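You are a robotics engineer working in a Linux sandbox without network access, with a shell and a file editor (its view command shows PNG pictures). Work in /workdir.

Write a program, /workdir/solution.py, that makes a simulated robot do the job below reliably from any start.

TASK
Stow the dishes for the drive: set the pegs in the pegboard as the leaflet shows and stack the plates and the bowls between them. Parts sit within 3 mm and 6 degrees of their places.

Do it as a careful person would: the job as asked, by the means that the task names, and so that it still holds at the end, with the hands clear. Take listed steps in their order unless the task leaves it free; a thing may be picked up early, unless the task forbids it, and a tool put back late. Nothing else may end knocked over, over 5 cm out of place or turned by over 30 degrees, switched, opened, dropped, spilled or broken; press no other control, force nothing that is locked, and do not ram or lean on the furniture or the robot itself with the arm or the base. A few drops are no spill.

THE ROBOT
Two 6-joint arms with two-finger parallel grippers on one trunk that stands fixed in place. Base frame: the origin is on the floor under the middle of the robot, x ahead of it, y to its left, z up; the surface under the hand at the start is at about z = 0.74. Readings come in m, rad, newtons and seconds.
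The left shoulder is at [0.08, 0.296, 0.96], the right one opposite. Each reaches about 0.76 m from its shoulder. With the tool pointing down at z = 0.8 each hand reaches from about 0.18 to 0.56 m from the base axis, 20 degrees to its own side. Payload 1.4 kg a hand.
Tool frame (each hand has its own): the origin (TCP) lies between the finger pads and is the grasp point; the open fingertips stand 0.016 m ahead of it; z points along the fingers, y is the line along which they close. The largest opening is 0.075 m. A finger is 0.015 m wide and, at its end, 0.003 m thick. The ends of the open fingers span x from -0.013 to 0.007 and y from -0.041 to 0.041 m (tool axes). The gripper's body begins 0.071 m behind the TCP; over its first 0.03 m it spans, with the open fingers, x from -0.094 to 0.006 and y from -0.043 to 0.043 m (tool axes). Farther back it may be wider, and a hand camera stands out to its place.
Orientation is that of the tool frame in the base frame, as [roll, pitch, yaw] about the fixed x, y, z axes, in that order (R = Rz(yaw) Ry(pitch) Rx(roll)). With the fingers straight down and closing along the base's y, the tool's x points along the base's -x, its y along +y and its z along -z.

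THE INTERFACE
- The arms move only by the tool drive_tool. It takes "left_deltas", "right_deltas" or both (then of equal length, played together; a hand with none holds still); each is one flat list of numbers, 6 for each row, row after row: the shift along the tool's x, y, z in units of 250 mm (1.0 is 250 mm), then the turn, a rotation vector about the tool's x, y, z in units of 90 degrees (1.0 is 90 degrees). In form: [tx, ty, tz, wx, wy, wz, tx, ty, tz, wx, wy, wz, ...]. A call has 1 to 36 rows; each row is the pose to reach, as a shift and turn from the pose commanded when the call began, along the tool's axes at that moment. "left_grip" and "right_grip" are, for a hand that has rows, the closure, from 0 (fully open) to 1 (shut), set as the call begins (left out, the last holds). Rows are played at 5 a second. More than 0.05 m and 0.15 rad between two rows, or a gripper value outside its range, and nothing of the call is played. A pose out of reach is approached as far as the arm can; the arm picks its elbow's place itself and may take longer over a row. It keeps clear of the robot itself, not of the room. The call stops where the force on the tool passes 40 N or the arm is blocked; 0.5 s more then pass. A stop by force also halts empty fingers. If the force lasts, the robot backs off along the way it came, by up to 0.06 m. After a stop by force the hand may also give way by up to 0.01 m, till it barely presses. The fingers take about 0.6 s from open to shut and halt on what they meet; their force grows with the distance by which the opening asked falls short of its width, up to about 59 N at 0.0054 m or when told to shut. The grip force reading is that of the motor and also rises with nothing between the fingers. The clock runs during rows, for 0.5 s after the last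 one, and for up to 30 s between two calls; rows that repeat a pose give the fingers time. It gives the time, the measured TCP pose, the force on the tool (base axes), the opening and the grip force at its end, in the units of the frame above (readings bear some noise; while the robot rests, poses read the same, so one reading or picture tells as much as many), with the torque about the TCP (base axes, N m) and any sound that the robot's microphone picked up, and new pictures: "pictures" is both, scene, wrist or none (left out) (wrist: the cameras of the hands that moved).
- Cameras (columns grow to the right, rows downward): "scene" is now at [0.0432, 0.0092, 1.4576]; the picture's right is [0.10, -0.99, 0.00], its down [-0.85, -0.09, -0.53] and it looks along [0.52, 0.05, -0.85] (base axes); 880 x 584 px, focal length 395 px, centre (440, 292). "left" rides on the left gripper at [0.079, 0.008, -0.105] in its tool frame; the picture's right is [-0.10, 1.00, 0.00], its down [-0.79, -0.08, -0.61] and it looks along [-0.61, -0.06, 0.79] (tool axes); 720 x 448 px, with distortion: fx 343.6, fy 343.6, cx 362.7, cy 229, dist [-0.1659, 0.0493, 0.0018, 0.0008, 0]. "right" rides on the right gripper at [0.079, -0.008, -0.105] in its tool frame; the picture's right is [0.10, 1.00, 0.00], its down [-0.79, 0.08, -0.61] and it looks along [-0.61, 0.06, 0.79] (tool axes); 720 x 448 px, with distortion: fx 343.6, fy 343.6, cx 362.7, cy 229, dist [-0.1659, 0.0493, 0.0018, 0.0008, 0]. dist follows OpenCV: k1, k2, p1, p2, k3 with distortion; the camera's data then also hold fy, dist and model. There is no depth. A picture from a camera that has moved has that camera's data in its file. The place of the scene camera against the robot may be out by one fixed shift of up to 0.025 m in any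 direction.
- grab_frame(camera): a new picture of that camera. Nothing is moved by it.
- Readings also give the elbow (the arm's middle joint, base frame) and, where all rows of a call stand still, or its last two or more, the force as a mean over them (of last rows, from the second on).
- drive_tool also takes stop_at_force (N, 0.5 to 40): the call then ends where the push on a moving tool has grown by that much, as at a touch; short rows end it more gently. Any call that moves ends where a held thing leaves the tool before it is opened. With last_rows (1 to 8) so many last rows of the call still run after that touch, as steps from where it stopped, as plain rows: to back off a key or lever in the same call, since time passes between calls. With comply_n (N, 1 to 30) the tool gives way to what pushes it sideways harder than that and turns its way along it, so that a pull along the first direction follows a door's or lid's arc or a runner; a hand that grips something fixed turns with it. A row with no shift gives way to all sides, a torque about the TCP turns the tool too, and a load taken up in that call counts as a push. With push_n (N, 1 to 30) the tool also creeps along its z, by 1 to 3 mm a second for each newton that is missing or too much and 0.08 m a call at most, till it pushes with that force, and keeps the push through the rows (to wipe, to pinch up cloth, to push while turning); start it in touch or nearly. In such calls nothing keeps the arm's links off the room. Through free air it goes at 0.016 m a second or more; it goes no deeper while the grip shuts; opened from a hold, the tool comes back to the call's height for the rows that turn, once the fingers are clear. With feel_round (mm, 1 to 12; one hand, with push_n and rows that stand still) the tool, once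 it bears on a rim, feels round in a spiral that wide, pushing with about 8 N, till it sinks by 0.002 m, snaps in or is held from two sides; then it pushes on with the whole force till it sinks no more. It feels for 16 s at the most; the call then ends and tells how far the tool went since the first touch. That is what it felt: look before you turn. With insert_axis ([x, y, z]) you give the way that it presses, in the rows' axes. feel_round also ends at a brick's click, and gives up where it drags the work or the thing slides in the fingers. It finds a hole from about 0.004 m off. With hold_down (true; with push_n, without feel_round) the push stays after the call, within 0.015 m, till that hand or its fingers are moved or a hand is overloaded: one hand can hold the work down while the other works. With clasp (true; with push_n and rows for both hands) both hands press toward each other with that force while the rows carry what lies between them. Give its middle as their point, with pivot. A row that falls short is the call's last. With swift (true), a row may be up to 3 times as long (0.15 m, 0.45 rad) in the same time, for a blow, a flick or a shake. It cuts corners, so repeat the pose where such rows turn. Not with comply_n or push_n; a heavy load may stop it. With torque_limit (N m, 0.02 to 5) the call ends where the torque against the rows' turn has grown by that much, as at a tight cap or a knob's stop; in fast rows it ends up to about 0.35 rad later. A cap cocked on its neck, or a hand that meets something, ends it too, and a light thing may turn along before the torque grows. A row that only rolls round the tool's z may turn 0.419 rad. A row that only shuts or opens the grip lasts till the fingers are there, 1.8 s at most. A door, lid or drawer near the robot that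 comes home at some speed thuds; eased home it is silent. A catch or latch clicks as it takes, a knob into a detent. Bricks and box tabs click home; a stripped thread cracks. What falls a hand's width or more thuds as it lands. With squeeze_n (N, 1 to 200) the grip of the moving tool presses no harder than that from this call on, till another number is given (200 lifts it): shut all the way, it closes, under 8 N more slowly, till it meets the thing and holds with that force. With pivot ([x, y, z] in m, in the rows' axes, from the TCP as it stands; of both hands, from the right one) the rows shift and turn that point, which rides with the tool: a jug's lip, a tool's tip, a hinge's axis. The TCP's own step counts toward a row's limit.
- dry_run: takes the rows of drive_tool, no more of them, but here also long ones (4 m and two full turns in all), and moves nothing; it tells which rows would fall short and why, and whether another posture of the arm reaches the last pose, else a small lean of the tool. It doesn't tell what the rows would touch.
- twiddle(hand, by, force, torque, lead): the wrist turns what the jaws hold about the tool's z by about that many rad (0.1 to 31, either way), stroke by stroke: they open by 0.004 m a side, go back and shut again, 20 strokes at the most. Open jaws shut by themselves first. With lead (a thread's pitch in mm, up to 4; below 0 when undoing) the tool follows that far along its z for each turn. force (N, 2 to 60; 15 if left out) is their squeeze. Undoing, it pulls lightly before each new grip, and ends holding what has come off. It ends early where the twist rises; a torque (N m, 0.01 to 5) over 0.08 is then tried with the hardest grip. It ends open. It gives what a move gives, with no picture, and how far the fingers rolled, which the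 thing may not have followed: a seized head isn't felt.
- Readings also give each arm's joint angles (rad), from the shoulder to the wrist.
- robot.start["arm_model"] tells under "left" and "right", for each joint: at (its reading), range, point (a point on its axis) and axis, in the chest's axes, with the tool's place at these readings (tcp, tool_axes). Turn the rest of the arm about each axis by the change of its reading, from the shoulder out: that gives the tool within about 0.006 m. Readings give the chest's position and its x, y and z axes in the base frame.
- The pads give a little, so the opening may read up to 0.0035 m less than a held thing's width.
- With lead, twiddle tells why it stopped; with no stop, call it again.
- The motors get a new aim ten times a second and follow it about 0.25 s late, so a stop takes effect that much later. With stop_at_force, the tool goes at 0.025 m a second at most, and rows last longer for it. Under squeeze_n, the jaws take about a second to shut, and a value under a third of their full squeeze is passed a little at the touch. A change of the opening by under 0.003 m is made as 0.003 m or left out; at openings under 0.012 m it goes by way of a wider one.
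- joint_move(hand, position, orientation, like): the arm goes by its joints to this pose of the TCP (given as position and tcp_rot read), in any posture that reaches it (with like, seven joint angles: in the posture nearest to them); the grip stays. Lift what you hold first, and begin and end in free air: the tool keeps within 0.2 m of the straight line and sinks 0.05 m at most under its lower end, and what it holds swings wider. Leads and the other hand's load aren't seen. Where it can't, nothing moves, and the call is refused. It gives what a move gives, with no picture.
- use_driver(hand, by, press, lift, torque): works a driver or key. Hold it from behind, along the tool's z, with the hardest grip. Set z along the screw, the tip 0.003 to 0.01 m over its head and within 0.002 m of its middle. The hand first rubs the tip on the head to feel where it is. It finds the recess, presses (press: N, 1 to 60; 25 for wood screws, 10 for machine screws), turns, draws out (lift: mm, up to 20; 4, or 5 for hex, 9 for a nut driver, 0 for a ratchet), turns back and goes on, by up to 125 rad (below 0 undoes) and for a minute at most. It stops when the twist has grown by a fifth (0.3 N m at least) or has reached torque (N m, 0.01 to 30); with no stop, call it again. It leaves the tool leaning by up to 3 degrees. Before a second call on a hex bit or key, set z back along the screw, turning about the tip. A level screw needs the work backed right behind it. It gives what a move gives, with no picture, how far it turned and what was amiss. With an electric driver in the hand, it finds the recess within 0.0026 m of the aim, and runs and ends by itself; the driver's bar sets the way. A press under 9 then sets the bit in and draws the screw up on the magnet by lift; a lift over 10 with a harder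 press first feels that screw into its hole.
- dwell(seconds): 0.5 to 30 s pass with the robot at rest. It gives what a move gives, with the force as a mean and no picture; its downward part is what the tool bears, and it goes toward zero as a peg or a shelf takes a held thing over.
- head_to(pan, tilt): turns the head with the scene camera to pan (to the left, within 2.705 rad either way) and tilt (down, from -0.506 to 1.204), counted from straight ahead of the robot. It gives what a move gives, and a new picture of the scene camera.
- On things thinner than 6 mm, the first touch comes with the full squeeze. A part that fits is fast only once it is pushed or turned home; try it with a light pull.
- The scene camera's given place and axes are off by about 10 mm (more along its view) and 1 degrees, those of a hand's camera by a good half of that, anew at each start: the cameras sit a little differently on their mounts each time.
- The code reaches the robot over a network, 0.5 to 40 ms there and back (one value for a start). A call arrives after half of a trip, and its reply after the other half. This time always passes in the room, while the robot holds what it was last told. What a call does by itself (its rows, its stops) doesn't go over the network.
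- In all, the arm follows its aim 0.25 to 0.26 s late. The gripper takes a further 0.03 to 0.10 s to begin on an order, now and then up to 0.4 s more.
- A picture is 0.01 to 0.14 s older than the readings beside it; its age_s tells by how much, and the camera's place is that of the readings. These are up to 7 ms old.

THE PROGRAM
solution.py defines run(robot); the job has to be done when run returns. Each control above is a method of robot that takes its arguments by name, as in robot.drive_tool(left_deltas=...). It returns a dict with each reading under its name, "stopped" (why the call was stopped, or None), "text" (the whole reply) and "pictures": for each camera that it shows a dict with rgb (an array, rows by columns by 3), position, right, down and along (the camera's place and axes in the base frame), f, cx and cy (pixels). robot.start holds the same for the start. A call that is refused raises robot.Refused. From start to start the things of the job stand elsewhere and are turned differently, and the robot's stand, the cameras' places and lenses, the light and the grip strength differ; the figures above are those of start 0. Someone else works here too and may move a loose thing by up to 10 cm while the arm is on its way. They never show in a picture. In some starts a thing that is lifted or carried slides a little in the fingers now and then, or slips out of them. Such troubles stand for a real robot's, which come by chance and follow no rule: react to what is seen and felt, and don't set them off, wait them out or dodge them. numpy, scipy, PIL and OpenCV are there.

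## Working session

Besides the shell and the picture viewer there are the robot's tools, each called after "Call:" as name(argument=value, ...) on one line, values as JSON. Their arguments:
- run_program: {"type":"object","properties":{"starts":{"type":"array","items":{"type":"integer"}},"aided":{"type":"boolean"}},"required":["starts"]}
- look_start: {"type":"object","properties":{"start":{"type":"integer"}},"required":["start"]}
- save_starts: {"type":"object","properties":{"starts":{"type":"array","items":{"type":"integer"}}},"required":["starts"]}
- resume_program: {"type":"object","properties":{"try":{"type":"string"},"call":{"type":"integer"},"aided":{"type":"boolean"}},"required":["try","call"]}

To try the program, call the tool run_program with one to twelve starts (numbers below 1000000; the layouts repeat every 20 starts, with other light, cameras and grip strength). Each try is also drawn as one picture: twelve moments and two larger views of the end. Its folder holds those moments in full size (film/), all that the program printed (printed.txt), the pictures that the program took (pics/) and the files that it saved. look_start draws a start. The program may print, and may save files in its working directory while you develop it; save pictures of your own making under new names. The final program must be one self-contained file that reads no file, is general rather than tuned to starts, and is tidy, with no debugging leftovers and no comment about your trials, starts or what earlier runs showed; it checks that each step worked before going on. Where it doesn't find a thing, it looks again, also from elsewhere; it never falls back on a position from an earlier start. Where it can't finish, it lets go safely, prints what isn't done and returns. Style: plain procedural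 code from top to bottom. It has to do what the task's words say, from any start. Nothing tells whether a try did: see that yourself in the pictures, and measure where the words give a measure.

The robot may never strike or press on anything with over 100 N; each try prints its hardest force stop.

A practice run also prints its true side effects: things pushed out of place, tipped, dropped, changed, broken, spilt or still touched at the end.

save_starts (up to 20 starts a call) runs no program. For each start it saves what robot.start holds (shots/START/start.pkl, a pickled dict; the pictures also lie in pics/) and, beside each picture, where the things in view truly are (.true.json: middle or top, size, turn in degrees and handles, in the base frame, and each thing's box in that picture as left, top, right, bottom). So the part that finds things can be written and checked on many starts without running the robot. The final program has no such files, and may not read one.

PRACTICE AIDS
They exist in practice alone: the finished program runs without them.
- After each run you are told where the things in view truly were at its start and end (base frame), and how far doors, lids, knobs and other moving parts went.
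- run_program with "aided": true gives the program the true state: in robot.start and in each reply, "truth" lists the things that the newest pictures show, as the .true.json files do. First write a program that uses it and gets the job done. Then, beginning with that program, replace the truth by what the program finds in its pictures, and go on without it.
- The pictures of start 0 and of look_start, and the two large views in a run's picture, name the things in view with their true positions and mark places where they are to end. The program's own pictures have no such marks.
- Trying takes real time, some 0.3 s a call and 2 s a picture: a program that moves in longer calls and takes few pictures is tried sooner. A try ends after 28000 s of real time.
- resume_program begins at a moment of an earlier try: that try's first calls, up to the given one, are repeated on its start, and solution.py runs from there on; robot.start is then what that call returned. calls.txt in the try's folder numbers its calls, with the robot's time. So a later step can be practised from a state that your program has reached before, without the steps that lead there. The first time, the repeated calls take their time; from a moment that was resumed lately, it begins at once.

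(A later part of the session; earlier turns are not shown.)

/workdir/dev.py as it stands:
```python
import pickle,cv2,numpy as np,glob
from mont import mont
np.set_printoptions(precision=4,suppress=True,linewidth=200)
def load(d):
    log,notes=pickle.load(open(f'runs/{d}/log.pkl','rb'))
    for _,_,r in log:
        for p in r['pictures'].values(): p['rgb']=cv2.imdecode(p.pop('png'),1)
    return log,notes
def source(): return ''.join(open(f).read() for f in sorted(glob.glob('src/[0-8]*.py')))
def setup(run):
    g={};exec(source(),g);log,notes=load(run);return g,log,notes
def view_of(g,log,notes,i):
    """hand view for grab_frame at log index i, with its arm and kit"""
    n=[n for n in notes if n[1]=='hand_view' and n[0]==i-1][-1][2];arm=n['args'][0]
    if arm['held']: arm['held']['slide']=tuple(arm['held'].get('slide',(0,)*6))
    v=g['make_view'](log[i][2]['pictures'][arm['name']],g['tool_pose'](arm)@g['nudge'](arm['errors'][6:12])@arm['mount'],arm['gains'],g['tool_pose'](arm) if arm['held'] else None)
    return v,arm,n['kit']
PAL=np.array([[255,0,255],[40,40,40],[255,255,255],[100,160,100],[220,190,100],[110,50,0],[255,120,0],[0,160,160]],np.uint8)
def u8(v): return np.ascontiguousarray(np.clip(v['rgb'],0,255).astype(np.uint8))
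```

```bash
cd /workdir && cat src/40_plan.py src/50_travel.py src/55_survey.py src/60_calibration.py
```

```text
# ---------------------------------------------------------------- planning

def hand_points(*openings):
    """The hand as balls (x, y, z, radius) in the tool frame, with the fingers at each of the openings."""
    balls = [(*HAND_CAMERA, 0.024), (0.05, 0, -0.117, 0.018), (0.01, 0, -0.117, 0.02)]
    balls += [(-0.044, 0, z, 0.04) for z in (-0.11, -0.14, -0.17, -0.2)]
    balls += [(x, y, z, 0.006) for x in np.linspace(-0.09, 0.003, 6) for y in np.linspace(-0.048, 0.048, 6) for z in (-0.072, -0.1)]
    for z in (0.016, 0.008, 0.0, -0.01, -0.02, -0.03, -0.04, -0.055):
        edge = np.interp(-z, [-0.016, 0.04, 0.055], [-0.008, -0.06, -0.094])
        thickness = np.interp(-z, [-0.016, 0.005, 0.015, 0.055], [0.003, 0.006, 0.01, 0.025])
        sides = [opening / 2 for opening in openings] + [max(openings) / 2 + thickness]
        balls += [(x, way * side, z, 0) for way in (-1, 1) for side in sides for x in np.linspace(edge, 0.005, int(2 + (0.005 - edge) / 0.014))]
    return np.array(balls)


def thing_points(kind):
    """A peg or a dish as balls in its own frame."""
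    if kind in PEG_LENGTH:
        return np.array([(0, 0, z, PEG_RADIUS) for z in np.linspace(0, PEG_LENGTH[kind] - PEG_RADIUS, 5)])
    dish = DISH[kind]
    foot = dish["radius"] - (dish["height"] - 0.008) * np.tan(WALL_SLOPE)
    points = np.r_[circle(dish["radius"], 0, 24), circle(foot, -dish["height"], 24), circle(foot / 2, -dish["height"], 8)]
    return np.c_[points, np.zeros(len(points))]


def free_spots(kit, kind):
    """Where things of a kind are still to go, in the board's frame; dishes from the bottom up."""
    if kind in PEG_LENGTH:
        spots = hole_places(PEG_NODES[kind])
    else:
        heights = DISH[kind]["height"] + DISH[kind]["nesting"] * np.arange(DISH[kind]["count"])
        spots = hole_places(STACK_NODE[kind]) + np.outer(heights, UP)
    return [spot for spot in map(tuple, spots) if spot not in kit["placed"]]


def standing(kit):
    """All that stands about, as things with a kind and a pose."""
    return kit["loose"] + [{"kind": kind, "pose": kit["board"] @ frame(spot)} for spot, kind in kit["placed"].items()]


def obstacles(things):
    """Things as upright cylinders (x, y, radius, top)."""
    cylinders = [(0, 0, 0, 0)]
    for thing in things:
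        kind, pose = thing["kind"], thing["pose"]
        if kind in PEG_LENGTH:
            ends = apply(pose, [[0, 0, 0.005], [0, 0, PEG_LENGTH[kind] - 0.014]])
            cylinders += [(x, y, PEG_RADIUS, z + PEG_RADIUS) for x, y, z in ends]
        else:
            cylinders.append((*pose[:2, 3], DISH[kind]["radius"], pose[2, 3] + DISH[kind]["radius"] * np.sin(lean(pose))))
    return np.array(cylinders)


def clearance(pose, balls, cylinders):
    points = apply(pose, balls[:, :3])[:, None]
    beside = np.hypot(points[..., 0] - cylinders[:, 0], points[..., 1] - cylinders[:, 1]) - cylinders[:, 2]
    above = points[..., 2] - cylinders[:, 3]
    gaps = np.hypot(np.maximum(beside, 0), np.maximum(above, 0)) + np.minimum(np.maximum(beside, above), 0)
    return (gaps.min(1) - balls[:, 3]).min()


def strain(arm, pose):
    """How awkward a pose of the tool is for the arm; infinite where it cannot take it."""
    wrist = apply(pose, [-0.044, 0, -0.166]) - arm_base(arm)
    axes = turn(-np.arctan2(wrist[1], wrist[0]) * UP) @ pose[:3, :3]
    dip, sway = np.arctan2(-axes[2, 2], axes[0, 2]), np.arcsin(axes[1, 2])
    roll = np.arctan2(axes[1, 0], axes[1, 1])
    out, rise = np.hypot(*wrist[:2]) - 0.02 - 0.074 * np.cos(dip), wrist[2] + 0.074 * np.sin(dip)
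    stretch = np.hypot(out, rise)
    if stretch > 0.512 or abs(sway) > 1.2 or abs(roll) > 1.9 or out < 0.08:
        return np.inf
    bend = dip + np.arctan2(rise, out) - np.arccos(stretch / 0.516) + 0.24
    room = clearance(shifted(pose, -arm_base(arm)), np.array([[*HAND_CAMERA, 0.035]]), TRUNK)
    if abs(bend) > 1.43 or room < 0.012:
        return np.inf
    near_limits = np.maximum([(stretch - 0.445) / 0.018, (0.04 - room) / 0.012, (bend - 1.25) / 0.12, (abs(roll) - 1.6) / 0.2], 0)
    return near_limits @ near_limits + (sway / 0.5) ** 2 + (roll / 1.1) ** 2


def grips(kind):
    """Ways to hold a thing: its pose in the tool frame, the room needed by the hand and its camera's view, and a cost."""
    found, in_sight = [], np.zeros((0, 3))
    if kind in PEG_LENGTH:
        opening, depth = (0.031, 0.017) if kind == "short" else (0.032, 0.023)
        in_sight = np.array([[-0.04, 0, 0.02], [0.04, 0, 0.02]])
        for tilt in np.radians(np.arange(5, 60, 5)):
            hand = hand_pose([0, 0, PEG_LENGTH[kind] - depth], 0, tilt) @ frame([0.001, 0, -0.011])
            found.append({"hold": invert(hand), "cost": ((tilt - 0.35) / 0.3) ** 2})
    else:
        opening = 0.034
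        for side in (-1, 1):
            for tilt in np.radians([0, 10, 20, 30, 40]):
                wall = hand_pose([0, -side * DISH[kind]["radius"], 0], 0, 0, side * WALL_SLOPE)
                hand = wall @ frame([0.005, 0, 0.011], turn([0, -tilt, 0])) @ frame(-FINGERTIP * [1, 0, 1])
                found.append({"hold": invert(hand), "cost": ((tilt - 0.15) / 0.3) ** 2})
    for grip in found:
        view = np.c_[apply(grip["hold"], in_sight), np.full(len(in_sight), 0.012)]
        grip.update(kind=kind, opening=opening, balls=np.r_[hand_points(opening, 0.018 if kind in PEG_LENGTH else 0.008), view])
    return found


def alike(pose, other):
    return apart(pose, other) < 0.025 and np.linalg.norm(pose_error(pose, other)[3:]) < 0.25


def best_hold(arm, kit, grip, place, cylinders):
    """The cheapest way for a grip to hold a thing at a place: the cost, and the thing's frame turned to suit it."""
    best = np.inf, None
    for yaw in np.arange(0, 2 * np.pi, np.pi / 20):
        pose = place @ spin(yaw) @ invert(grip["hold"])
        cost = strain(arm, pose) + 2 * sum(alike(pose, failed) for failed in arm["failed"])
        if cost >= best[0]:
            continue
        points = apply(pose, grip["balls"][:, :3])
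        gap = min(clearance(pose, grip["balls"], cylinders), (points[:, 2] - grip["balls"][:, 3]).min() - BOARD_Z + 0.008)
        outside = max(points[:, 0].max() - kit["bounds"][0], points[:, 1].max() - kit["bounds"][1], kit["bounds"][2] - points[:, 1].min(), 0)
        cost += (max(0.007 - gap, 0) / 0.004) ** 2 + (outside / 0.02) ** 2
        if gap > -0.004 and cost < best[0]:
            best = cost, place @ spin(yaw)
    return best


def ways_to_put(kit, arm, grip, spots):
    """The best hold at each of the spots, with those before it already filled."""
    places = [kit["board"] @ frame(spot) for spot in spots]
    things = [thing for thing in standing(kit) if all(apart(thing["pose"], place) > 0.015 for place in places)]
    things += [{"kind": grip["kind"], "pose": place} for place in places]
    sight = np.c_[np.linspace(arm["mount"][:3, 3], grip["hold"][:3, 3], 8)[1:5], np.full(4, 0.008)]
    grip = {**grip, "balls": np.r_[grip["balls"], sight]} if grip["kind"] in PEG_LENGTH else grip
    return [best_hold(arm, kit, grip, place, obstacles(things[:p - len(places)])) for p, place in enumerate(places)]


def raised(kind, pose):
    """Whether a thing is a dish that lies on something other than the table."""
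    return kind in DISH and pose[2, 3] > TABLE_Z + DISH[kind]["height"] + 0.007


def in_the_way(thing, place):
    """Whether a loose thing has to be moved before another of its kind is brought to a place."""
    kind, pose = thing["kind"], thing["pose"]
    return raised(kind, pose) or apart(pose, place) < (2 * DISH[kind]["radius"] if kind in DISH else 0.015)


def plan(kit, arms, kind, spots):
    """Share the loose things of a kind among the spots, and return the first transfer."""
    things, ways = [thing for thing in kit["loose"] if thing["kind"] == kind], {}
    urgent = [([thing], [spot]) for thing in things for spot in spots if in_the_way(thing, kit["board"] @ frame(spot))]
    things, spots = max(urgent, key=lambda pair: pair[0][0]["pose"][2, 3], default=(things, spots))
    others = [obstacles(other for other in standing(kit) if other["kind"] != kind or apart(other["pose"], thing["pose"]) > 0.015)
              for thing in things]
    for arm in arms:
        for grip in grips(kind):
            takes = [best_hold(arm, kit, grip, thing["pose"], cylinders) for thing, cylinders in zip(things, others)]
            for p, (put_cost, put) in enumerate(ways_to_put(kit, arm, grip, spots)):
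                for t, (take_cost, take) in enumerate(takes):
                    cost = min(grip["cost"] + take_cost + put_cost + 0.5 * arm["parked"], 100)
                    if (t, p) not in ways or cost < ways[t, p]["cost"]:
                        ways[t, p] = {"cost": cost, "arm": arm, "grip": grip, "thing": things[t], "take": take, "put": put, "spot": spots[p]}
    orders = permutations(range(max(len(things), len(spots))))
    shares = [[ways[t, p] for p, t in enumerate(order) if (t, p) in ways] for order in orders]
    share = [way for way in min(shares, key=lambda share: sum(way["cost"] for way in share)) if way["cost"] < 100]
    if not share:
        raise Trouble(f"no {NAME[kind]} was found within reach")
    return share[0]


def plan_put(kit, arm, spots):
    """Where and how to put the thing that the arm already holds."""
    (_, put), spot = min(((ways_to_put(kit, arm, arm["held"], [spot])[0], spot) for spot in spots), key=lambda option: option[0][0])
    if put is None:
        raise Trouble(f"the {NAME[arm['held']['kind']]} cannot be brought to its place")
    return {"arm": arm, "put": put, "spot": spot}


# ---------------------------------------------------------------- travel

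def travel(kit, arm, goal, opening=None):
    """Rise, cross at the lowest height that clears everything, and come down to the goal."""
    start, balls, cylinders = tool_pose(arm), hand_points(max(arm["opening"], opening or 0)), obstacles(standing(kit))
    height = min(start[2, 3], goal[2, 3] + 0.05)
    if arm["held"]:
        load = thing_points(arm["held"]["kind"])
        balls = np.r_[balls, np.c_[apply(arm["held"]["hold"], load[:, :3]), load[:, 3]]]
    while True:
        ends = [shifted(pose, max(height - pose[2, 3], 0) * UP) for pose in (start, goal)]
        poses = [swing(arm, *ends, share) for share in np.linspace(0, 1, 20)]
        if height > 0.98 or all(clearance(pose, balls, cylinders) > 0.02 for pose in poses):
            break
        height += 0.008
    move(arm, (ends[0], 0.012), (ends[1], 0.03), opening=opening)
    move(arm, (goal, 0.012), rest=3)


def park(kit, arm):
    """Draw the arm back to its own side, out of the other's way and out of the scene camera's view."""
    if not arm["parked"]:
        pose = tool_pose(arm)
        goal = hand_pose(arm_base(arm) * [1, 1, 0] + [0.12, 0.094 * arm["side"], 1.0], 0.65 * arm["side"], 0)
        move(arm, (shifted(pose, np.clip(0.92 - pose[2, 3], 0, 0.08) * UP), 0.02), (goal, 0.04))
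        arm["parked"] = True


# ---------------------------------------------------------------- the survey

def scene_views(kit):
    """Views of the scene camera: first as the head stands, then with the head turned this way and that."""
    robot = kit["robot"]
    pan, tilt = robot.start["head pan, tilt"]
    for aside, down in ((None, None), (0.3, -0.1), (-0.3, -0.1), (0, -0.3), (0, 0)):
        if aside is not None:
            robot.head_to(pan=pan + aside, tilt=tilt + down)
        picture = robot.grab_frame(camera="scene")["pictures"]["scene"]
        yield make_view(picture, camera_pose(picture) @ kit["scene_fix"], kit["gains"])


def first_look(kit):
    """Find the board, and correct the scene camera's colours and its pose so that the board lies level on the table."""
    for view in scene_views(kit):
        seen, count = find_board(view, frame([0.55, 0.05, BOARD_Z]), 0.05, 0.02)
        if count >= 29:
            kit["board"] = level(seen, BOARD_Z)
            kit["scene_fix"] = kit["scene_fix"] @ invert(view["pose"]) @ kit["board"] @ invert(seen) @ view["pose"]
            kit["gains"] = kit["gains"] * white_balance(view, seen)
            return
    raise Trouble("the pegboard was not found")


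def is_placed(kit, kind, pose, doubt):
    """Whether a thing that is seen at a pose, with some doubt about its height, is one that is in its place already."""
    places = [kit["board"] @ frame(spot) for spot, other in kit["placed"].items() if other == kind]
    return any(apart(pose, place) < 0.025 and pose[2, 3] < place[2, 3] + doubt for place in places)


def find_loose(kit, view, kind):
    """The things of a kind that stand in the holder or on the table."""
    x, y = kit["board"][:2, 3]
    if kind in PEG_LENGTH:
        found = find_things(view, kind, frame([x - 0.14, y, HOLDER_Z]), (0.23, 0.35))
    else:
        found = find_things(view, kind, frame([x - 0.08, y, TABLE_Z + DISH[kind]["height"]]), (0.3, 0.56))
    return [{"kind": kind, "pose": pose} for pose in found if not is_placed(kit, kind, pose, 0.02)]


def survey(kit, arms):
    """Find the board and the things that are neither in their places nor in a hand."""
    held = [arm["held"]["kind"] for arm in arms if arm["held"]]
    wanted = {kind: len(free_spots(kit, kind)) - held.count(kind) for kind in COLOUR}
    kit["loose"] = []
    for view in scene_views(kit):
        seen, count = find_board(view, kit["board"], 0.01, 0.003)
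        if count >= 8 and apart(seen, kit["board"]) > 0.006:
            kit["board"] = level(seen, BOARD_Z)
        found = [thing for kind in COLOUR for thing in find_loose(kit, view, kind)[:wanted[kind]]]
        kit["loose"] = max(kit["loose"], found, key=len)
        if len(found) == sum(wanted.values()):
            break
    for kind in DISH:
        if sum(thing["kind"] == kind for thing in kit["loose"]) < wanted[kind] and kind in kit["placed"].values():
            # A dish that is seen nowhere else may have fallen into its stack.
            kit["loose"].append({"kind": kind, "pose": kit["board"] @ frame(free_spots(kit, kind)[0])})
    sides = [kit["board"][1, 3] + way for way in (0.25, -0.25)] + [thing["pose"][1, 3] for thing in kit["loose"]]
    kit["bounds"] = kit["board"][0, 3] + 0.18, max(sides) + 0.1, min(sides) - 0.06


# ---------------------------------------------------------------- calibration

def fingertip_places(opening):
    return np.array([FINGERTIP * [1, side, 1] + [0, side * opening / 2, 0] for side in (-1, 1)])


def find_fingertips(arm, views):
    """Pixels of the two open fingertips: the ends of what is dark in all the views."""
    brightest = np.max([view["rgb"][..., 0] for view in views], axis=0)
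    tips = []
    for guess in project({**views[0], "pose": arm["mount"]}, fingertip_places(FULL_OPENING)):
        left, top = np.round(guess).astype(int) - 36
        window = cv2.resize(brightest[top:top + 72, left:left + 72], None, fx=4, fy=4, interpolation=cv2.INTER_LINEAR)
        dark, light = np.percentile(window, [3, 50])
        _, labels, boxes, _ = cv2.connectedComponentsWithStats((window < 0.6 * dark + 0.4 * light).astype(np.uint8))
        rows, columns = np.nonzero(labels == 1 + np.argmax(boxes[1:, 4]))
        end = rows < rows.min() + 12
        tips.append([left + (columns[end].mean() - 1.5) / 4, top + (rows.min() - 2) / 4])
    return np.array(tips)


def refit_arm(arm, view):
    """Fit the arm's errors to its sightings of the board and of its own fingertips. Returns the worst miss."""
    spread = np.r_[[0.03, 0.015, 0.015, 0.035, 0.03, 0.035], [0.005] * 3, [0.008] * 3, [0.01, 0.015, 0.03], [0.02, 0.02, 0.003]]

    def misses(errors):
        mount = nudge(errors[6:12]) @ arm["mount"]
        return np.array([pose_error(true_forward(arm, q, errors)[0] @ mount @ seen, board) * [1, 1, 1, 0.25, 0.25, 0.25]
                         for q, seen, board in arm["sightings"]])

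    def residuals(x):
        tips = np.zeros(0)
        if arm["tips"] is not None:
            mount = nudge((x * spread)[6:12]) @ arm["mount"]
            tips = project({**view, "pose": mount}, fingertip_places(FULL_OPENING)) - arm["tips"]
        return np.r_[misses(x * spread).ravel() / 0.001, tips.ravel() / 0.7, x]

    arm["errors"] = least_squares(residuals, arm["errors"] / spread, max_nfev=12).x * spread
    return np.linalg.norm(misses(arm["errors"]), axis=1).max()


def looking_pose(arm, target, height, yaw, tilt, roll=0.0):
    """A pose within reach from which the hand's camera sees the target above the fingers."""
    for more in np.arange(0, 0.8, 0.05):
        pose = hand_pose([0, 0, height], azimuth(arm, target) + yaw * arm["side"], tilt + more, roll * arm["side"])
        camera = pose @ arm["mount"]
        ray = camera[:3, :3] @ [0, -0.3, 1]
        pose = shifted(pose, target[:3, 3] - camera[:3, 3] - ray * (target[2, 3] - camera[2, 3]) / ray[2])
        if strain(arm, pose) < 3:
            break
    return pose


def calibrate(kit, arm):
    """Look at the board in several postures and fit the arm's errors to what the hand's camera sees."""
    board, views = kit["board"], []
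    arm["sightings"], arm["tips"] = [], None
    for posture in ((0.95, 0, 0.15, 0), (0.91, 0.8, 0.1, -0.2), (0.89, 0.1, 0.5, 0), (0.9, -0.8, 0.1, 0.2), (0.89, -0.2, -0.05, -0.25)):
        move(arm, (looking_pose(arm, board @ frame([0, 0.04 * arm["side"], 0]), *posture), 0.035), rest=6, opening=FULL_OPENING)
        view = hand_view(arm)
        seen, count = find_board(view, board, 0.03, 0.05)
        views.append(view)
        if count >= 10:
            if not arm["sightings"]:
                arm["gains"] = arm["gains"] * white_balance(view, seen)
            arm["sightings"].append((arm["q"], invert(view["pose"]) @ seen, board))
            refit_arm(arm, view)
    arm["tips"] = find_fingertips(arm, views)
    if len(arm["sightings"]) < 3 or refit_arm(arm, view) > 0.008:
        raise Trouble(f"the {arm['name']} arm could not be calibrated")
```

```bash
cd /workdir && cat src/70_steps.py src/75_pull.py src/80_run.py
```

```text
# ---------------------------------------------------------------- taking and placing

def pinched(hold):
    """A peg's pose in the hand, made to lie midway between the pads and along them."""
    return shifted(upright(hold, unit(hold[:3, 2] * [1, 0, 1])), [0, -hold[1, 3], 0])


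def gripping(arm, kind):
    """Whether the shut fingers stand as far apart as the thing is thick."""
    return abs(arm["opening"] - 0.0185) < 0.003 if kind in PEG_LENGTH else 0.0005 < arm["opening"] < 0.006


def held_pose(arm, view):
    """Measure anew how the held thing sits in the hand, and return its pose. It may have slid between the pads."""
    held, tool = arm["held"], tool_pose(arm)
    if not gripping(arm, held["kind"]):
        raise Trouble(f"the {NAME[held['kind']]} slipped from the fingers")
    if held["kind"] in PEG_LENGTH:
        spread, reaches, enough = np.array([0.003, 0.0005, 0.003, 0.008, 0.03, 1e-4]), (6, 3, 2, 2), 0.25
    else:
        spread, reaches, enough = np.array([0.004, 0.004, 0.004, 0.05, 0.05, 1e-4]), (14, 7, 4, 2, 2), 0.42

    def fit(slide):
        start = tool @ nudge(slide) @ held["taken"]
        pose, agreement = fit_body(view, held["kind"], start, start, spread, reaches)
        return agreement - 0.06 * any(slide) - 0.25 * lean(invert(tool @ held["taken"]) @ pose), agreement, slide, pose

    best = max(map(fit, {(0,) * 6, held["slide"]}))
    if best[1] < enough:
        slides = {(x, 0, z, 0, pivot, 0) for x in (-0.005, 0, 0.005) for z in (-0.005, 0, 0.005, 0.01) for pivot in 0.12 * np.arange(-3, 4)}
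        best = max(map(fit, slides))
    _, agreement, held["slide"], pose = best
    if agreement < 0.25:
        raise Trouble(f"the {NAME[held['kind']]} is not seen in the hand")
    held["hold"] = invert(tool) @ pose
    return pose


def board_from(kit, arm, view):
    """The board's pose as this arm reckons places in its present posture."""
    seen, count = find_board(view, arm["board"])
    if count >= 8 and apart(seen, kit["board"]) > 0.015:
        raise Trouble("the board is not where it was")
    arm["board"] = seen if count >= 8 else track_board(view, arm["board"], kit["placed"])
    return arm["board"]


def grasp(arm, grip, place, nested):
    """Come down on a thing and shut the fingers on it. A dish that sits in another is held nearer its rim."""
    kind, goal = grip["kind"], place @ invert(grip["hold"]) @ frame(-0.005 * nested * UP)
    move(arm, (shifted(goal, (0.035 if kind in PEG_LENGTH else 0.025) * place[:3, 2]), 0.006), (goal, 0.007))
    settle(arm, np.zeros(3), goal[:3, 3], 0.0012)
    set_fingers(arm, 0.0)
    if not gripping(arm, kind):
        raise Trouble(f"the {NAME[kind]} was missed")
    hold = invert(tool_pose(arm)) @ place
    hold = pinched(hold) if kind in PEG_LENGTH else hold
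    arm["held"] = {**grip, "grip": grip, "hold": hold, "taken": hold, "slide": (0,) * 6, "origin": place}
    move(arm, (shifted(tool_pose(arm), 0.02 * UP), 0.005), rest=0)


def take(kit, arm, way):
    """Find a loose thing with the hand's camera and lift it, unless it turns out to be in its place already."""
    grip, kind, place = way["grip"], way["grip"]["kind"], way["take"]
    reach, rise = (0.016, 0.045) if kind in PEG_LENGTH else (0.04, 0.035)
    for _ in range(3):
        travel(kit, arm, shifted(place @ invert(grip["hold"]), rise * UP), grip["opening"])
        found = find_things(hand_view(arm), kind, place, (reach, reach))
        if not found:
            raise Trouble(f"the {NAME[kind]} is not where it was")
        expected, place = place, aligned(place, found[0])
        if np.linalg.norm((place - expected)[:3, 3]) < 0.012:
            break
    kit["loose"] = [thing for thing in kit["loose"] if thing is not way["thing"]]
    if not is_placed(kit, kind, place, 0.005):
        grasp(arm, grip, place, raised(kind, place) and lean(place) < 0.1)


def over(arm, place, height, plumb=False):
    """The tool's pose from which a turn of the shoulder alone brings the held thing down to its place.

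    With plumb the thing is straight above its place, and the wrist has to help.
    """
    hold = arm["held"]["hold"]
    q = inverse(arm, place @ invert(hold), arm["q"])[0]
    jacobian = point_jacobian(arm, hold[:3, 3], q)[1]
    if plumb:
        q[CREEPING] += np.linalg.solve(jacobian[:, CREEPING], height * UP)
    else:
        q[1] += height / jacobian[2, 1]
    return true_forward(arm, q)[0]


def sight(kit, arm, seat):
    """Take a picture, and return the poses of the held thing and of a seat that is given in the board's frame."""
    view = hand_view(arm)
    return held_pose(arm, view), board_from(kit, arm, view) @ seat


def line_up(kit, arm, seat, point, within, heights, clear=0.0):
    """Aim by sight, till a turn of the shoulder would lower a point of the held thing to where it is in a seat.

    The point ends within the range of heights above that target, and wide corrections are made clear above it.
    Returns the point in the tool frame and its target.
    """
    for _ in range(8):
        thing, goal = sight(kit, arm, seat)
        tip, target = apply(arm["held"]["hold"], point), apply(goal, point)
        place, jacobian = point_jacobian(arm, tip)
        gap, arc = place - target, jacobian[:, 1] / jacobian[2, 1]
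        miss = np.linalg.norm(gap - arc * gap[2])
        if lean(invert(goal) @ thing) > 0.06 or miss > 0.007:
            if clear and gap[2] < clear / 2:
                lower(arm, tip, target[2] + clear)
            move(arm, (over(arm, aligned(thing, goal), clear), 0.004), rest=3)
        elif not heights[0] < gap[2] < heights[1]:
            settle(arm, tip, target + arc * np.mean(heights), 0.001)
        elif miss < within:
            break
        settle(arm, tip, target, 0.0005, hold_height=True)
    if miss > within + 0.003:
        raise Trouble(f"the {NAME[arm['held']['kind']]} could not be lined up")
    return tip, target


def let_go(arm):
    """Open the fingers and draw them off: upward from a peg, and along the wall from a dish."""
    held = arm["held"]
    set_fingers(arm, held["opening"])
    pose = tool_pose(arm)
    pose = shifted(pose, 0.02 * (UP if held["kind"] in PEG_LENGTH else -pose[:3, 2]))
    move(arm, (pose, 0.005), (shifted(pose, 0.015 * UP), 0.01), rest=3)


def check_place(kit, arm, kind, spot):
    """Look at a thing just released. Returns its pose, and its distance or lean from its spot in parts of the tolerance."""
    loose = 0.001 if kind in PEG_LENGTH else 0.004
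    for rise in (0, 0.02, 0.03):
        if rise:
            move(arm, (shifted(tool_pose(arm), rise * UP), 0.01), rest=3)
        view = hand_view(arm)
        seat = board_from(kit, arm, view) @ frame(spot)
        pose, agreement = fit_body(view, kind, seat, seat, np.array([loose, loose, 0.004, 0.07, 0.07, 1e-4]))
        high, ray = pose[2, 3] - seat[2, 3], seat[:3, 3] - view["pose"][:3, 3]
        if kind in DISH and abs(high) < 0.002:
            # A dish that is down has a known height, which tells its distance better than its size does.
            pose = shifted(pose, -ray * high / ray[2])
        fault = max(np.linalg.norm(pose[:3, 3] - seat[:3, 3]) / TOLERANCE[0], lean(invert(seat) @ pose) / TOLERANCE[1])
        if agreement > 0.4 and (rise or fault < 0.7):
            return pose, fault
    raise Trouble(f"the {NAME[kind]} is not seen in its place")


def set_peg(kit, arm, place, hole):
    """Peck with the pin until it goes into its hole, and push the peg home.

    The picture is least sure along its line of sight, so a pin that lands on the board is tried again along that line.
    """
    end, error = -PIN_LENGTH * UP, 0.0
    travel(kit, arm, over(arm, shifted(place, -end), 0.016))
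    ray = (invert(kit["board"]) @ tool_pose(arm) @ arm["mount"])[:3, 3] - hole
    along = unit(ray * [1, 1, 0])
    for farther, aside in 0.0013 * np.array([(0, 0), (0, 0), (1, 0), (-1, 0), (0, 1), (0, -1), (2, 0), (-2, 0), (3, 0), (-3, 0)]):
        aim = hole + (error + farther) * along + aside * np.cross(UP, along)
        pin, mouth = line_up(kit, arm, frame(aim - end), end, 0.0008, (0.002, 0.014), 0.016)
        if lower(arm, pin, mouth[2] - 0.008, tries=3, touching=True) < mouth[2] - 0.0035:
            settle(arm, pin, mouth + end - 0.003 * UP, 0.001, tries=1, touching=True)
        thing, seat = sight(kit, arm, frame(hole))
        if 0.002 < thing[2, 3] - seat[2, 3] < 0.008:
            press(arm, pin, -4 * UP)
            thing, seat = sight(kit, arm, frame(hole))
        if thing[2, 3] - seat[2, 3] < 0.003 and apart(thing, seat) < 0.004:
            return
        if abs(thing[2, 3] - seat[2, 3] - PIN_LENGTH) < 0.003:
            error = (thing[2, 3] - seat[2, 3] - PIN_LENGTH) * (ray @ along) / ray[2]
        lower(arm, pin, seat[2, 3] + 0.008)
    raise Trouble(f"the {NAME[arm['held']['kind']]} did not go into its hole")


def nests(kind, spot):
    """Whether a spot is that of a dish that goes into another."""
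    return kind in DISH and spot[2] > DISH[kind]["height"] + 0.005


def drop_height(arm):
    """How far above its place the held dish has to be let go, for the outer finger to open clear of the rim below."""
    dish, tool = DISH[arm["held"]["kind"]], tool_pose(arm)
    tips = apply(tool, [[x, 0, FINGERTIP[2]] for x in (FINGERTIP[0], -0.008)]) - (tool @ arm["held"]["hold"])[:3, 3]
    depths = (dish["radius"] - np.hypot(*tips[:, :2].T)) * np.tan(WALL_SLOPE) - tips[:, 2]
    return max(depths.max() + 0.0035 - dish["nesting"], 0.0)


def stack_dish(kit, arm, place, spot):
    """Centre the dish between its pegs and lower it in stages."""
    kind = arm["held"]["kind"]
    foot, first = -DISH[kind]["height"] * UP, max(PEG_LENGTH[DISH[kind]["pegs"]] + 0.02 - spot[2], 0.03)
    astray = (invert(arm["board"]) @ arm["held"]["origin"])[:3, 3] * [1, 1, 0] - spot * [1, 1, 0]
    travel(kit, arm, over(arm, place, first, plumb=True))
    held_pose(arm, hand_view(arm))
    move(arm, (over(arm, place, first, plumb=True), 0.004), rest=3)
    for height, within, slack in ((first, 0.003, 0.006), (first / 2 + 0.003, 0.002, 0.004)):
        seat = invert(kit["board"]) @ over(arm, place, height, plumb=True) @ arm["held"]["hold"]
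        line_up(kit, arm, frame(spot + height * UP, seat[:3, :3]), np.zeros(3), within, (-slack, slack))
    if not nests(kind, spot):
        tip, target = line_up(kit, arm, frame(spot), foot, 0.0008, (-0.001, 0.004))
        lower(arm, tip, target[2] - 0.002, tries=2, touching=True)
        return
    if 0.0025 < np.linalg.norm(astray) < 0.015:
        # The dish sat off centre in this stack, so it is first used to push the one below the other way.
        line_up(kit, arm, frame(spot - 0.002 * unit(astray) + 0.001 * UP), foot, 0.001, (-0.001, 0.002))
    for _ in range(2):
        line_up(kit, arm, frame(spot + drop_height(arm) * UP), foot, 0.0008, (-0.001, 0.002))


def fetch(kit, arms, kind, spots):
    """Take a thing for one of the spots, unless one is in a hand. Returns the arm, the pose to put it in and the spot."""
    holders = [arm for arm in arms if arm["held"]]
    way = plan_put(kit, holders[0], spots) if holders else plan(kit, arms, kind, spots)
    arm = way["arm"]
    park(kit, arms[arm is arms[0]])
    if not holders:
        take(kit, arm, way)
    arm["board"] = kit["board"]
    return arm, way["put"], way["spot"]


def transfer(kit, arms, kind):
    """Bring one thing of a kind to its place. If it does not sit well there, lift it and put it again."""
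    spots = free_spots(kit, kind)
    arm, place, spot = fetch(kit, arms, kind, spots if kind in PEG_LENGTH else spots[:1])
    for good_enough in (0.7, 0.8, np.inf) if arm["held"] else ():
        grip = arm["held"]["grip"]
        (set_peg if kind in PEG_LENGTH else stack_dish)(kit, arm, place, np.array(spot))
        let_go(arm)
        pose, fault = check_place(kit, arm, kind, spot)
        if fault < good_enough:
            kit["placed"][spot], kit["faults"][spot] = kind, fault
            return
        grasp(arm, grip, aligned(place, pose), nests(kind, spot))


# ---------------------------------------------------------------- pulling the board nearer

def reach_needed(kit, arms, board):
    """How far the nearer arm has to reach for the farthest of the pegs that are still to be set."""
    places = [board @ frame(spot) for kind in PEG_LENGTH for spot in free_spots(kit, kind)]
    return max((min(apart(place, frame(arm_base(arm))) for arm in arms) for place in places), default=0.0)


def dragged(board, hole, shift):
    """Where the board ends up when it is dragged by a hole, behind which it swings round."""
    for _ in range(8):
        angle = np.cross(board[:3, :3] @ hole, shift / 8)[2] / (DRAG_RADIUS ** 2 + hole @ hole)
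        board = shifted(board @ frame(hole) @ spin(angle) @ frame(-hole), shift / 8)
    return board


def plan_pull(kit, arms):
    """The hole of the front row and the pull on it that bring the board within reach and keep it clear of all else."""
    loose, options = obstacles(kit["loose"]), []
    for hole in hole_places([(0, column) for column in range(COLUMNS)]):
        for shift in np.mgrid[-0.1:0:0.005, -0.06:0.061:0.01, :1].reshape(3, -1).T:
            board = dragged(kit["board"], hole, shift)
            beside = np.abs(apply(invert(board), loose[:, :3])[:, :2]) - BOARD_HALF
            gap = np.min(np.linalg.norm(np.maximum(beside, 0), axis=1) - np.maximum(loose[:, 2], 0.025))
            if gap > 0.01 and tuple(hole) not in kit["placed"]:
                options.append((max(reach_needed(kit, arms, board), EASY_REACH) + 0.2 * np.linalg.norm(shift), hole, shift))
    if not options:
        raise Trouble("the board is out of reach and cannot be pulled nearer")
    return min(options, key=lambda option: option[0])[1:]


def drag(kit, arm, hole, shift):
    """Draw the board along in short steps by the held peg, which is kept pressed into its hole."""
    goal, pull = shifted(tool_pose(arm), shift), 3.5
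    for _ in range(12):
        start = tool_pose(arm)
        rest = (goal - start)[:3, 3] * [1, 1, 0]
        if rest @ unit(shift) < 0.004:
            return
        step = unit(rest) * min(np.linalg.norm(rest), 0.02)
        move(arm, (frame(start[:3, 3] + step, goal[:3, :3]), 0.004), force=pull * unit(rest) - 3 * UP)
        moved = (tool_pose(arm) - start)[:3, 3] * [1, 1, 0]
        pull = np.clip(pull + 100 * (step - moved) @ unit(rest), 0, 8)
        arm["board"] = dragged(arm["board"], hole, moved)
        kit["board"] = level(arm["board"], BOARD_Z)
        peg, seat = sight(kit, arm, frame(hole))
        if np.linalg.norm((peg - seat)[:3, 3]) > 0.007:
            raise Trouble("the peg came out of the board")
    raise Trouble("the board does not follow the pull")


def pull_board(kit, arms, kind):
    """Set a peg in a front hole as a handle, and draw the board nearer by it."""
    hole, shift = plan_pull(kit, arms)
    arm, place, _ = fetch(kit, arms, kind, [tuple(hole)])
    set_peg(kit, arm, place, hole)
    drag(kit, arm, hole, shift)
    let_go(arm)
    park(kit, arm)
    survey(kit, arms)


# ---------------------------------------------------------------- the job

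def prepare(kit, arms):
    """Find the board and calibrate both arms against it."""
    first_look(kit)
    board = kit["board"]
    for arm in arms:
        calibrate(kit, arm)
        park(kit, arm)
    survey(kit, arms)
    if apart(board, kit["board"]) > 0.006:
        raise Trouble("the board moved while the arms were calibrated")
    kit["ready"] = True


def draw_back(kit, arms):
    """Park both arms, keeping hold of what is still in the fingers."""
    for arm in arms:
        if arm["held"] and not gripping(arm, arm["held"]["kind"]):
            arm["held"] = None
        if not arm["held"] and arm["opening"] < 0.025:
            set_fingers(arm, 0.034)
        park(kit, arm)


def put_back(kit, arm):
    """Set the held thing down where it was taken from."""
    origin = arm["held"]["origin"]
    travel(kit, arm, over(arm, origin, 0.025))
    lower(arm, arm["held"]["hold"][:3, 3], origin[2, 3] - 0.002, touching=True)
    let_go(arm)


def work(kit, arms):
    draw_back(kit, arms)
    if kit["ready"]:
        survey(kit, arms)
    else:
        prepare(kit, arms)
    for kind in COLOUR:
        if free_spots(kit, kind) and reach_needed(kit, arms, kit["board"]) > UTMOST_REACH:
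            pull_board(kit, arms, kind)
        while free_spots(kit, kind):
            transfer(kit, arms, kind)


def run(robot):
    arms = [make_arm(robot, "left"), make_arm(robot, "right")]
    kit = {"robot": robot, "scene_fix": np.eye(4), "gains": np.ones(3), "ready": False, "loose": [], "placed": {}, "faults": {}}
    for _ in range(TRIES):
        try:
            work(kit, arms)
            break
        except (Trouble, robot.Refused) as trouble:
            print("Trouble:", trouble)
            for arm in arms:
                arm["failed"] += [] if arm["parked"] else [tool_pose(arm)]
    for arm in arms:
        for step in (put_back, park):
            try:
                if arm["held"] or step is park:
                    step(kit, arm)
            except (Trouble, robot.Refused) as trouble:
                print("Trouble:", trouble)
    for kind in COLOUR:
        if free_spots(kit, kind):
            print(f"Not done: {len(free_spots(kit, kind))} x {NAME[kind]} not placed")
    for spot, kind in kit["placed"].items():
        if kit["faults"][spot] > 1:
            print(f"Not done: a {NAME[kind]} does not sit well")
```

```bash
cd /workdir && ls runs | grep ^026; python3 ev.py 026; cat tr.sh exp/drop.py exp/trace.py; for r in runs/026*; do echo == $r; grep -c . $r/printed.txt; grep -E "Trouble|Not done" $r/printed.txt | head -30; done
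```

```text
026_start0
026_start1
026_start13
026_start14
026_start2
026_start3
026_start4
026_start6
026_start7
026_start9
026_start0 pegs 8 max 0.8 z [769, 784] | 1.6@15 0.3@24 (0.5,-0.8) | 0.6@24 0.6@34 1.4@44 (0.5,-0.6)
026_start1 pegs 8 max 0.8 z [769, 784] | 0.5@15 1.7@24 (-1.0,0.3) | 141.2@22 0.8@24 2.1@34 (26.3,-38.9)
026_start2 pegs 8 max 0.8 z [769, 784] | 1.2@15 0.7@24 (0.6,0.2) | 0.5@24 0.5@34 0.5@44 (-0.3,0.3)
026_start3 pegs 8 max 2.9 z [769, 772, 784] | 1.1@15 0.3@24 (-0.3,-0.3) | 211.0@10 0.1@24 0.9@34 (-9.3,-70.0)
026_start4 pegs 8 max 0.8 z [769, 784] | 1.5@15 0.6@24 (1.0,-0.3) | 0.6@24 0.6@34 0.6@44 (0.5,-0.3)
026_start6 pegs 8 max 71.4 z [750, 769, 770, 784] | 45.0@15 458.6@183 (-225.1,95.8) | 295.3@10 303.9@10 176.6@10 (-49.1,-238.1)
026_start7 pegs 8 max 0.8 z [769, 784] | 0.8@15 0.8@24 (0.7,0.4) | 0.6@24 0.8@34 0.8@44 (0.5,-0.3)
026_start9 pegs 8 max 1.0 z [769, 784] | 1.4@15 2.1@24 (1.6,-0.3) | 167.8@22 1.0@24 1.2@34 (-15.0,-53.9)
026_start13 pegs 7 max 3.9 z [769, 784, 786] | 0.7@15 0.6@24 (-0.0,-0.5) | 119.1@19 118.9@22 0.5@24 (29.3,-32.2)
026_start14 pegs 8 max 9.0 z [769, 784, 789] | 1.6@15 0.6@24 (1.1,-0.1) | 327.0@10 13.5@24 14.5@34 (-42.2,-105.0)
#!/bin/bash
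# tr.sh RUN from to
awk -v a=${2:-0} -v b=${3:-99999} '$1+0>=a && $1+0<=b' runs/$1/trace.txt | grep -v "find_board" | awk -v k="$5" '!($2=="CHECK" && k=="n")' | sed 's/, /,/g; s/  */ /g' | cut -c1-${4:-140}

TRIES = 22
_travel, DROPS, RNG = travel, [], np.random.default_rng()
def travel(kit, arm, goal, opening=None):
    global move
    h = arm['held']; key = h and (h['kind'], len(free_spots(kit, h['kind'])))
    if not (h and h['kind'] in DISH and DROPS.count(key) < 1 and apart(tool_pose(arm), goal) > .1):
        return _travel(kit, arm, goal, opening)
    DROPS.append(key); real = move; share = RNG.uniform(.35, 1)
    def cut(arm, *legs, **o):
        real(arm, legs[0], (swing(arm, legs[0][0], legs[1][0], share), .03), rest=0)
        print(REC.n, 'DROP', key, round(share, 2), mm((invert(kit['board']) @ tool_pose(arm) @ h['hold'])[:3, 3]))
        arm['held'] = None; play(arm, [arm['aim']], rest=3, opening=.012); raise Trouble('-')
    move = cut
    try: _travel(kit, arm, goal, opening)
    finally: move = real


# ---- tracing
def mm(x): return np.round(1000 * np.asarray(x, float), 1).tolist()
def dg(x): return np.round(np.degrees(np.asarray(x, float)), 1).tolist()
def snap(x):
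    if isinstance(x, dict): return {k: snap(v) for k, v in x.items() if k not in ('robot', 'rgb', 'classes', 'balls')}
    if isinstance(x, (list, tuple)): return type(x)(snap(v) for v in x)
    return x
def wrap(name, say=None, before=None, keep=False):
    f = globals()[name]
    def g(*a, **k):
        if before: print(REC.n, name, before(*a, **k))
        if keep: note(name, args=snap(a), kit=snap(KIT.get('kit')), arms=snap(KIT.get('arms')))
        r = f(*a, **k)
        if say: print(REC.n, '  ', name, say(r, *a, **k))
        return r
    globals()[name] = g
KIT = {'arms': []}
wrap('make_arm', say=lambda r, *a: KIT['arms'].append(r))
wrap('first_look', before=lambda kit: KIT.update(kit=kit), say=lambda r, kit: (mm(kit['board'][:3, 3]), dg(heading(kit['board'])), kit['gains']))
wrap('survey', say=lambda r, kit, arms: [(t['kind'][0], mm(t['pose'][:3, 3]), dg(lean(t['pose']))) for t in kit['loose']], keep=True)
wrap('refit_arm', say=lambda r, arm, v: (len(arm['sightings']), mm(r)))
wrap('calibrate', say=lambda r, kit, arm: (arm['name'], mm(arm['errors']), arm['gains']))
wrap('transfer', before=lambda kit, arms, kind: '======== %s t=%.0f real=%.0f' % (kind, REC.clock, _time.time() - REC.t0), keep=True)
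wrap('plan', say=lambda w, *a: (w['arm']['name'], round(float(w['cost']), 1), mm(w['take'][:3, 3]), mm(w['put'][:3, 3]), dg(np.arcsin((w['put'] @ invert(w['grip']['hold']))[2, 0]))))
wrap('hand_view', say=None, keep=True)
wrap('find_board', say=lambda r, v, b, *a: (int(r[1]), None if r[0] is None else (mm(pose_error(r[0], b)[:3]), dg(pose_error(r[0], b)[3:]))))
wrap('track_board', say=lambda r, v, b, *a: (mm(pose_error(r, b)[:3]), dg(pose_error(r, b)[3:])))
wrap('draw_back', before=lambda *a: '', keep=True)
wrap('sight', say=lambda r, kit, arm, seat: ('thing', mm((invert(r[1]) @ r[0])[:3, 3]), 'axis', dg((invert(r[1]) @ r[0])[:2, 2]), 'hold', mm(arm['held']['hold'][:3, 3]), AG[0]))
wrap('find_things', say=lambda r, v, kind, m, reach: [(mm(p[:3, 3] - m[:3, 3]), dg(lean(p))) for p in r[:2]] if reach[0] < .2 else len(r))
0 and wrap('held_pose', say=lambda r, arm, v: (mm(arm['held']['hold'][:3, 3]), 'axis', dg(r[:2, 2]), 'at', mm(r[:3, 3]), AG[0]))
AG = [0]
_fb = fit_body
def fit_body(v, kind, start, prior, *a):
    r = _fb(v, kind, start, prior, *a); AG[0] = round(float(r[1]), 2) if kind != 'board' and sys._getframe(2).f_code.co_name != '<genexpr>' else AG[0]
    if sys._getframe(1).f_code.co_name == 'check_place': print(REC.n, '   CHECK', mm((invert(prior) @ r[0])[:3, 3]), dg((invert(prior) @ r[0])[:2, 2]), AG[0])
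    return r
import sys
def resid(arm, point, target):
    p, J = point_jacobian(arm, point); d = target - p
    return mm((d - J[:, 1] * d[2] / J[2, 1])[:2]), mm(d[2])
wrap('settle', before=lambda arm, point, target, *a, **k: resid(arm, point, target), say=lambda r, arm, point, target, *a, **k: resid(arm, point, target))
wrap('lower', say=lambda r, arm, point, h, **k: (mm(h), 'off', mm(r - h), mm(point_jacobian(arm, point)[0])))
wrap('set_fingers', say=lambda r, arm, o: (mm(arm['opening']), REC.last[arm['name'] + '_gripper_force']))
wrap('let_go', before=lambda arm, *a: mm((tool_pose(arm) @ arm['held']['hold'])[:3, 3]), keep=True)
for _n in ('take', 'set_peg', 'stack_dish', 'grasp'): wrap(_n, keep=True)
wrap('check_place', say=lambda r, *a: 'fault %.2f' % r[1])
_run, _draw_back = run, draw_back
def main(robot):
    _run(robot)
    robot.grab_frame(camera='scene')

wrap('plan_pull', say=lambda r, kit, arms: (mm(r[0]), mm(r[1]), mm(dragged(kit['board'], *r)[:2, 3]), dg(heading(dragged(kit['board'], *r)))))
wrap('drag', before=lambda kit, arm, *s: mm(tool_pose(arm)[:3, 3]), say=lambda r, kit, arm, *s: mm(tool_pose(arm)[:3, 3]), keep=True)
== runs/026_start0
2
Trouble: no bowl was found within reach
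== runs/026_start1
20
Trouble: no plate was found within reach
Trouble: no bowl was found within reach
Trouble: the bowl is not where it was
Trouble: the bowl is not where it was
Trouble: no bowl was found within reach
Trouble: no bowl was found within reach
Trouble: a pose is out of the right arm's reach
Trouble: a pose is out of the right arm's reach
Trouble: the bowl is not where it was
Trouble: no bowl was found within reach
Trouble: the bowl is not where it was
Trouble: the bowl is not where it was
Trouble: no bowl was found within reach
Trouble: no bowl was found within reach
Trouble: no bowl was found within reach
Trouble: no bowl was found within reach
Trouble: no bowl was found within reach
Trouble: no bowl was found within reach
Not done: 1 x bowl not placed
== runs/026_start13
20
Trouble: the plate is not where it was
Trouble: the bowl was missed
Trouble: the bowl is not seen in the hand
Trouble: the bowl was missed
Trouble: the bowl was missed
Trouble: the bowl was missed
Trouble: a pose is out of the left arm's reach
Trouble: the bowl is not where it was
Trouble: the bowl is not where it was
Trouble: the bowl is not where it was
Trouble: the bowl is not where it was
Trouble: the bowl is not where it was
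Trouble: the bowl was missed
Trouble: the bowl is not where it was
Trouble: the bowl was missed
Trouble: the bowl was missed
Trouble: a pose is out of the left arm's reach
Trouble: the bowl was missed
Not done: 2 x bowl not placed
== runs/026_start14
21
Trouble: the right arm was held up (out of reach)
Trouble: the right arm was held up (out of reach)
Trouble: the bowl could not be lined up
Trouble: the bowl could not be lined up
Trouble: the bowl could not be lined up
Trouble: a pose is out of the right arm's reach
Trouble: a pose is out of the right arm's reach
Trouble: a pose is out of the right arm's reach
Trouble: a pose is out of the right arm's reach
Trouble: a pose is out of the right arm's reach
Trouble: a pose is out of the right arm's reach
Trouble: a pose is out of the right arm's reach
Trouble: a pose is out of the right arm's reach
Trouble: a pose is out of the right arm's reach
Trouble: a pose is out of the right arm's reach
Trouble: a pose is out of the right arm's reach
Trouble: a pose is out of the right arm's reach
Trouble: a pose is out of the right arm's reach
Trouble: a pose is out of the right arm's reach
Not done: 2 x bowl not placed
== runs/026_start2
1
== runs/026_start3
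20
Trouble: no bowl was found within reach
Trouble: no bowl was found within reach
Trouble: no bowl was found within reach
Trouble: no bowl was found within reach
Trouble: no bowl was found within reach
Trouble: no bowl was found within reach
Trouble: no bowl was found within reach
Trouble: no bowl was found within reach
Trouble: no bowl was found within reach
Trouble: no bowl was found within reach
Trouble: no bowl was found within reach
Trouble: no bowl was found within reach
Trouble: no bowl was found within reach
Trouble: no bowl was found within reach
Trouble: no bowl was found within reach
Trouble: no bowl was found within reach
Trouble: no bowl was found within reach
Trouble: no bowl was found within reach
Not done: 1 x bowl not placed
== runs/026_start4
1
== runs/026_start6
25
Trouble: the left arm was held up (out of reach)
Trouble: the left arm was held up (out of reach)
Trouble: the plate could not be lined up
Trouble: the plate could not be lined up
Trouble: the plate could not be lined up
Trouble: the plate could not be lined up
Trouble: the left arm was held up (out of reach)
Trouble: the plate could not be lined up
Trouble: the plate could not be lined up
Trouble: the plate could not be lined up
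Trouble: the plate could not be lined up
Trouble: the plate could not be lined up
Trouble: the plate is not seen in the hand
Trouble: the plate is not seen in the hand
Trouble: the plate is not seen in the hand
Trouble: the plate could not be lined up
Trouble: the plate is not seen in the hand
Trouble: the plate could not be lined up
Trouble: the plate could not be lined up
Trouble: the plate could not be lined up
Trouble: the plate could not be lined up
Trouble: a pose is out of the left arm's reach
Not done: 1 x plate not placed
Not done: 3 x bowl not placed
== runs/026_start7
1
== runs/026_start9
20
Trouble: the bowl is not where it was
Trouble: the bowl is not where it was
Trouble: the bowl is not where it was
Trouble: the bowl was missed
Trouble: the bowl was missed
Trouble: the bowl was missed
Trouble: the bowl was missed
Trouble: the bowl was missed
Trouble: the bowl was missed
Trouble: the bowl was missed
Trouble: the bowl was missed
Trouble: the bowl was missed
Trouble: the bowl was missed
Trouble: the bowl was missed
Trouble: the bowl was missed
Trouble: the bowl was missed
Trouble: the bowl was missed
Trouble: the bowl was missed
Not done: 1 x bowl not placed
```

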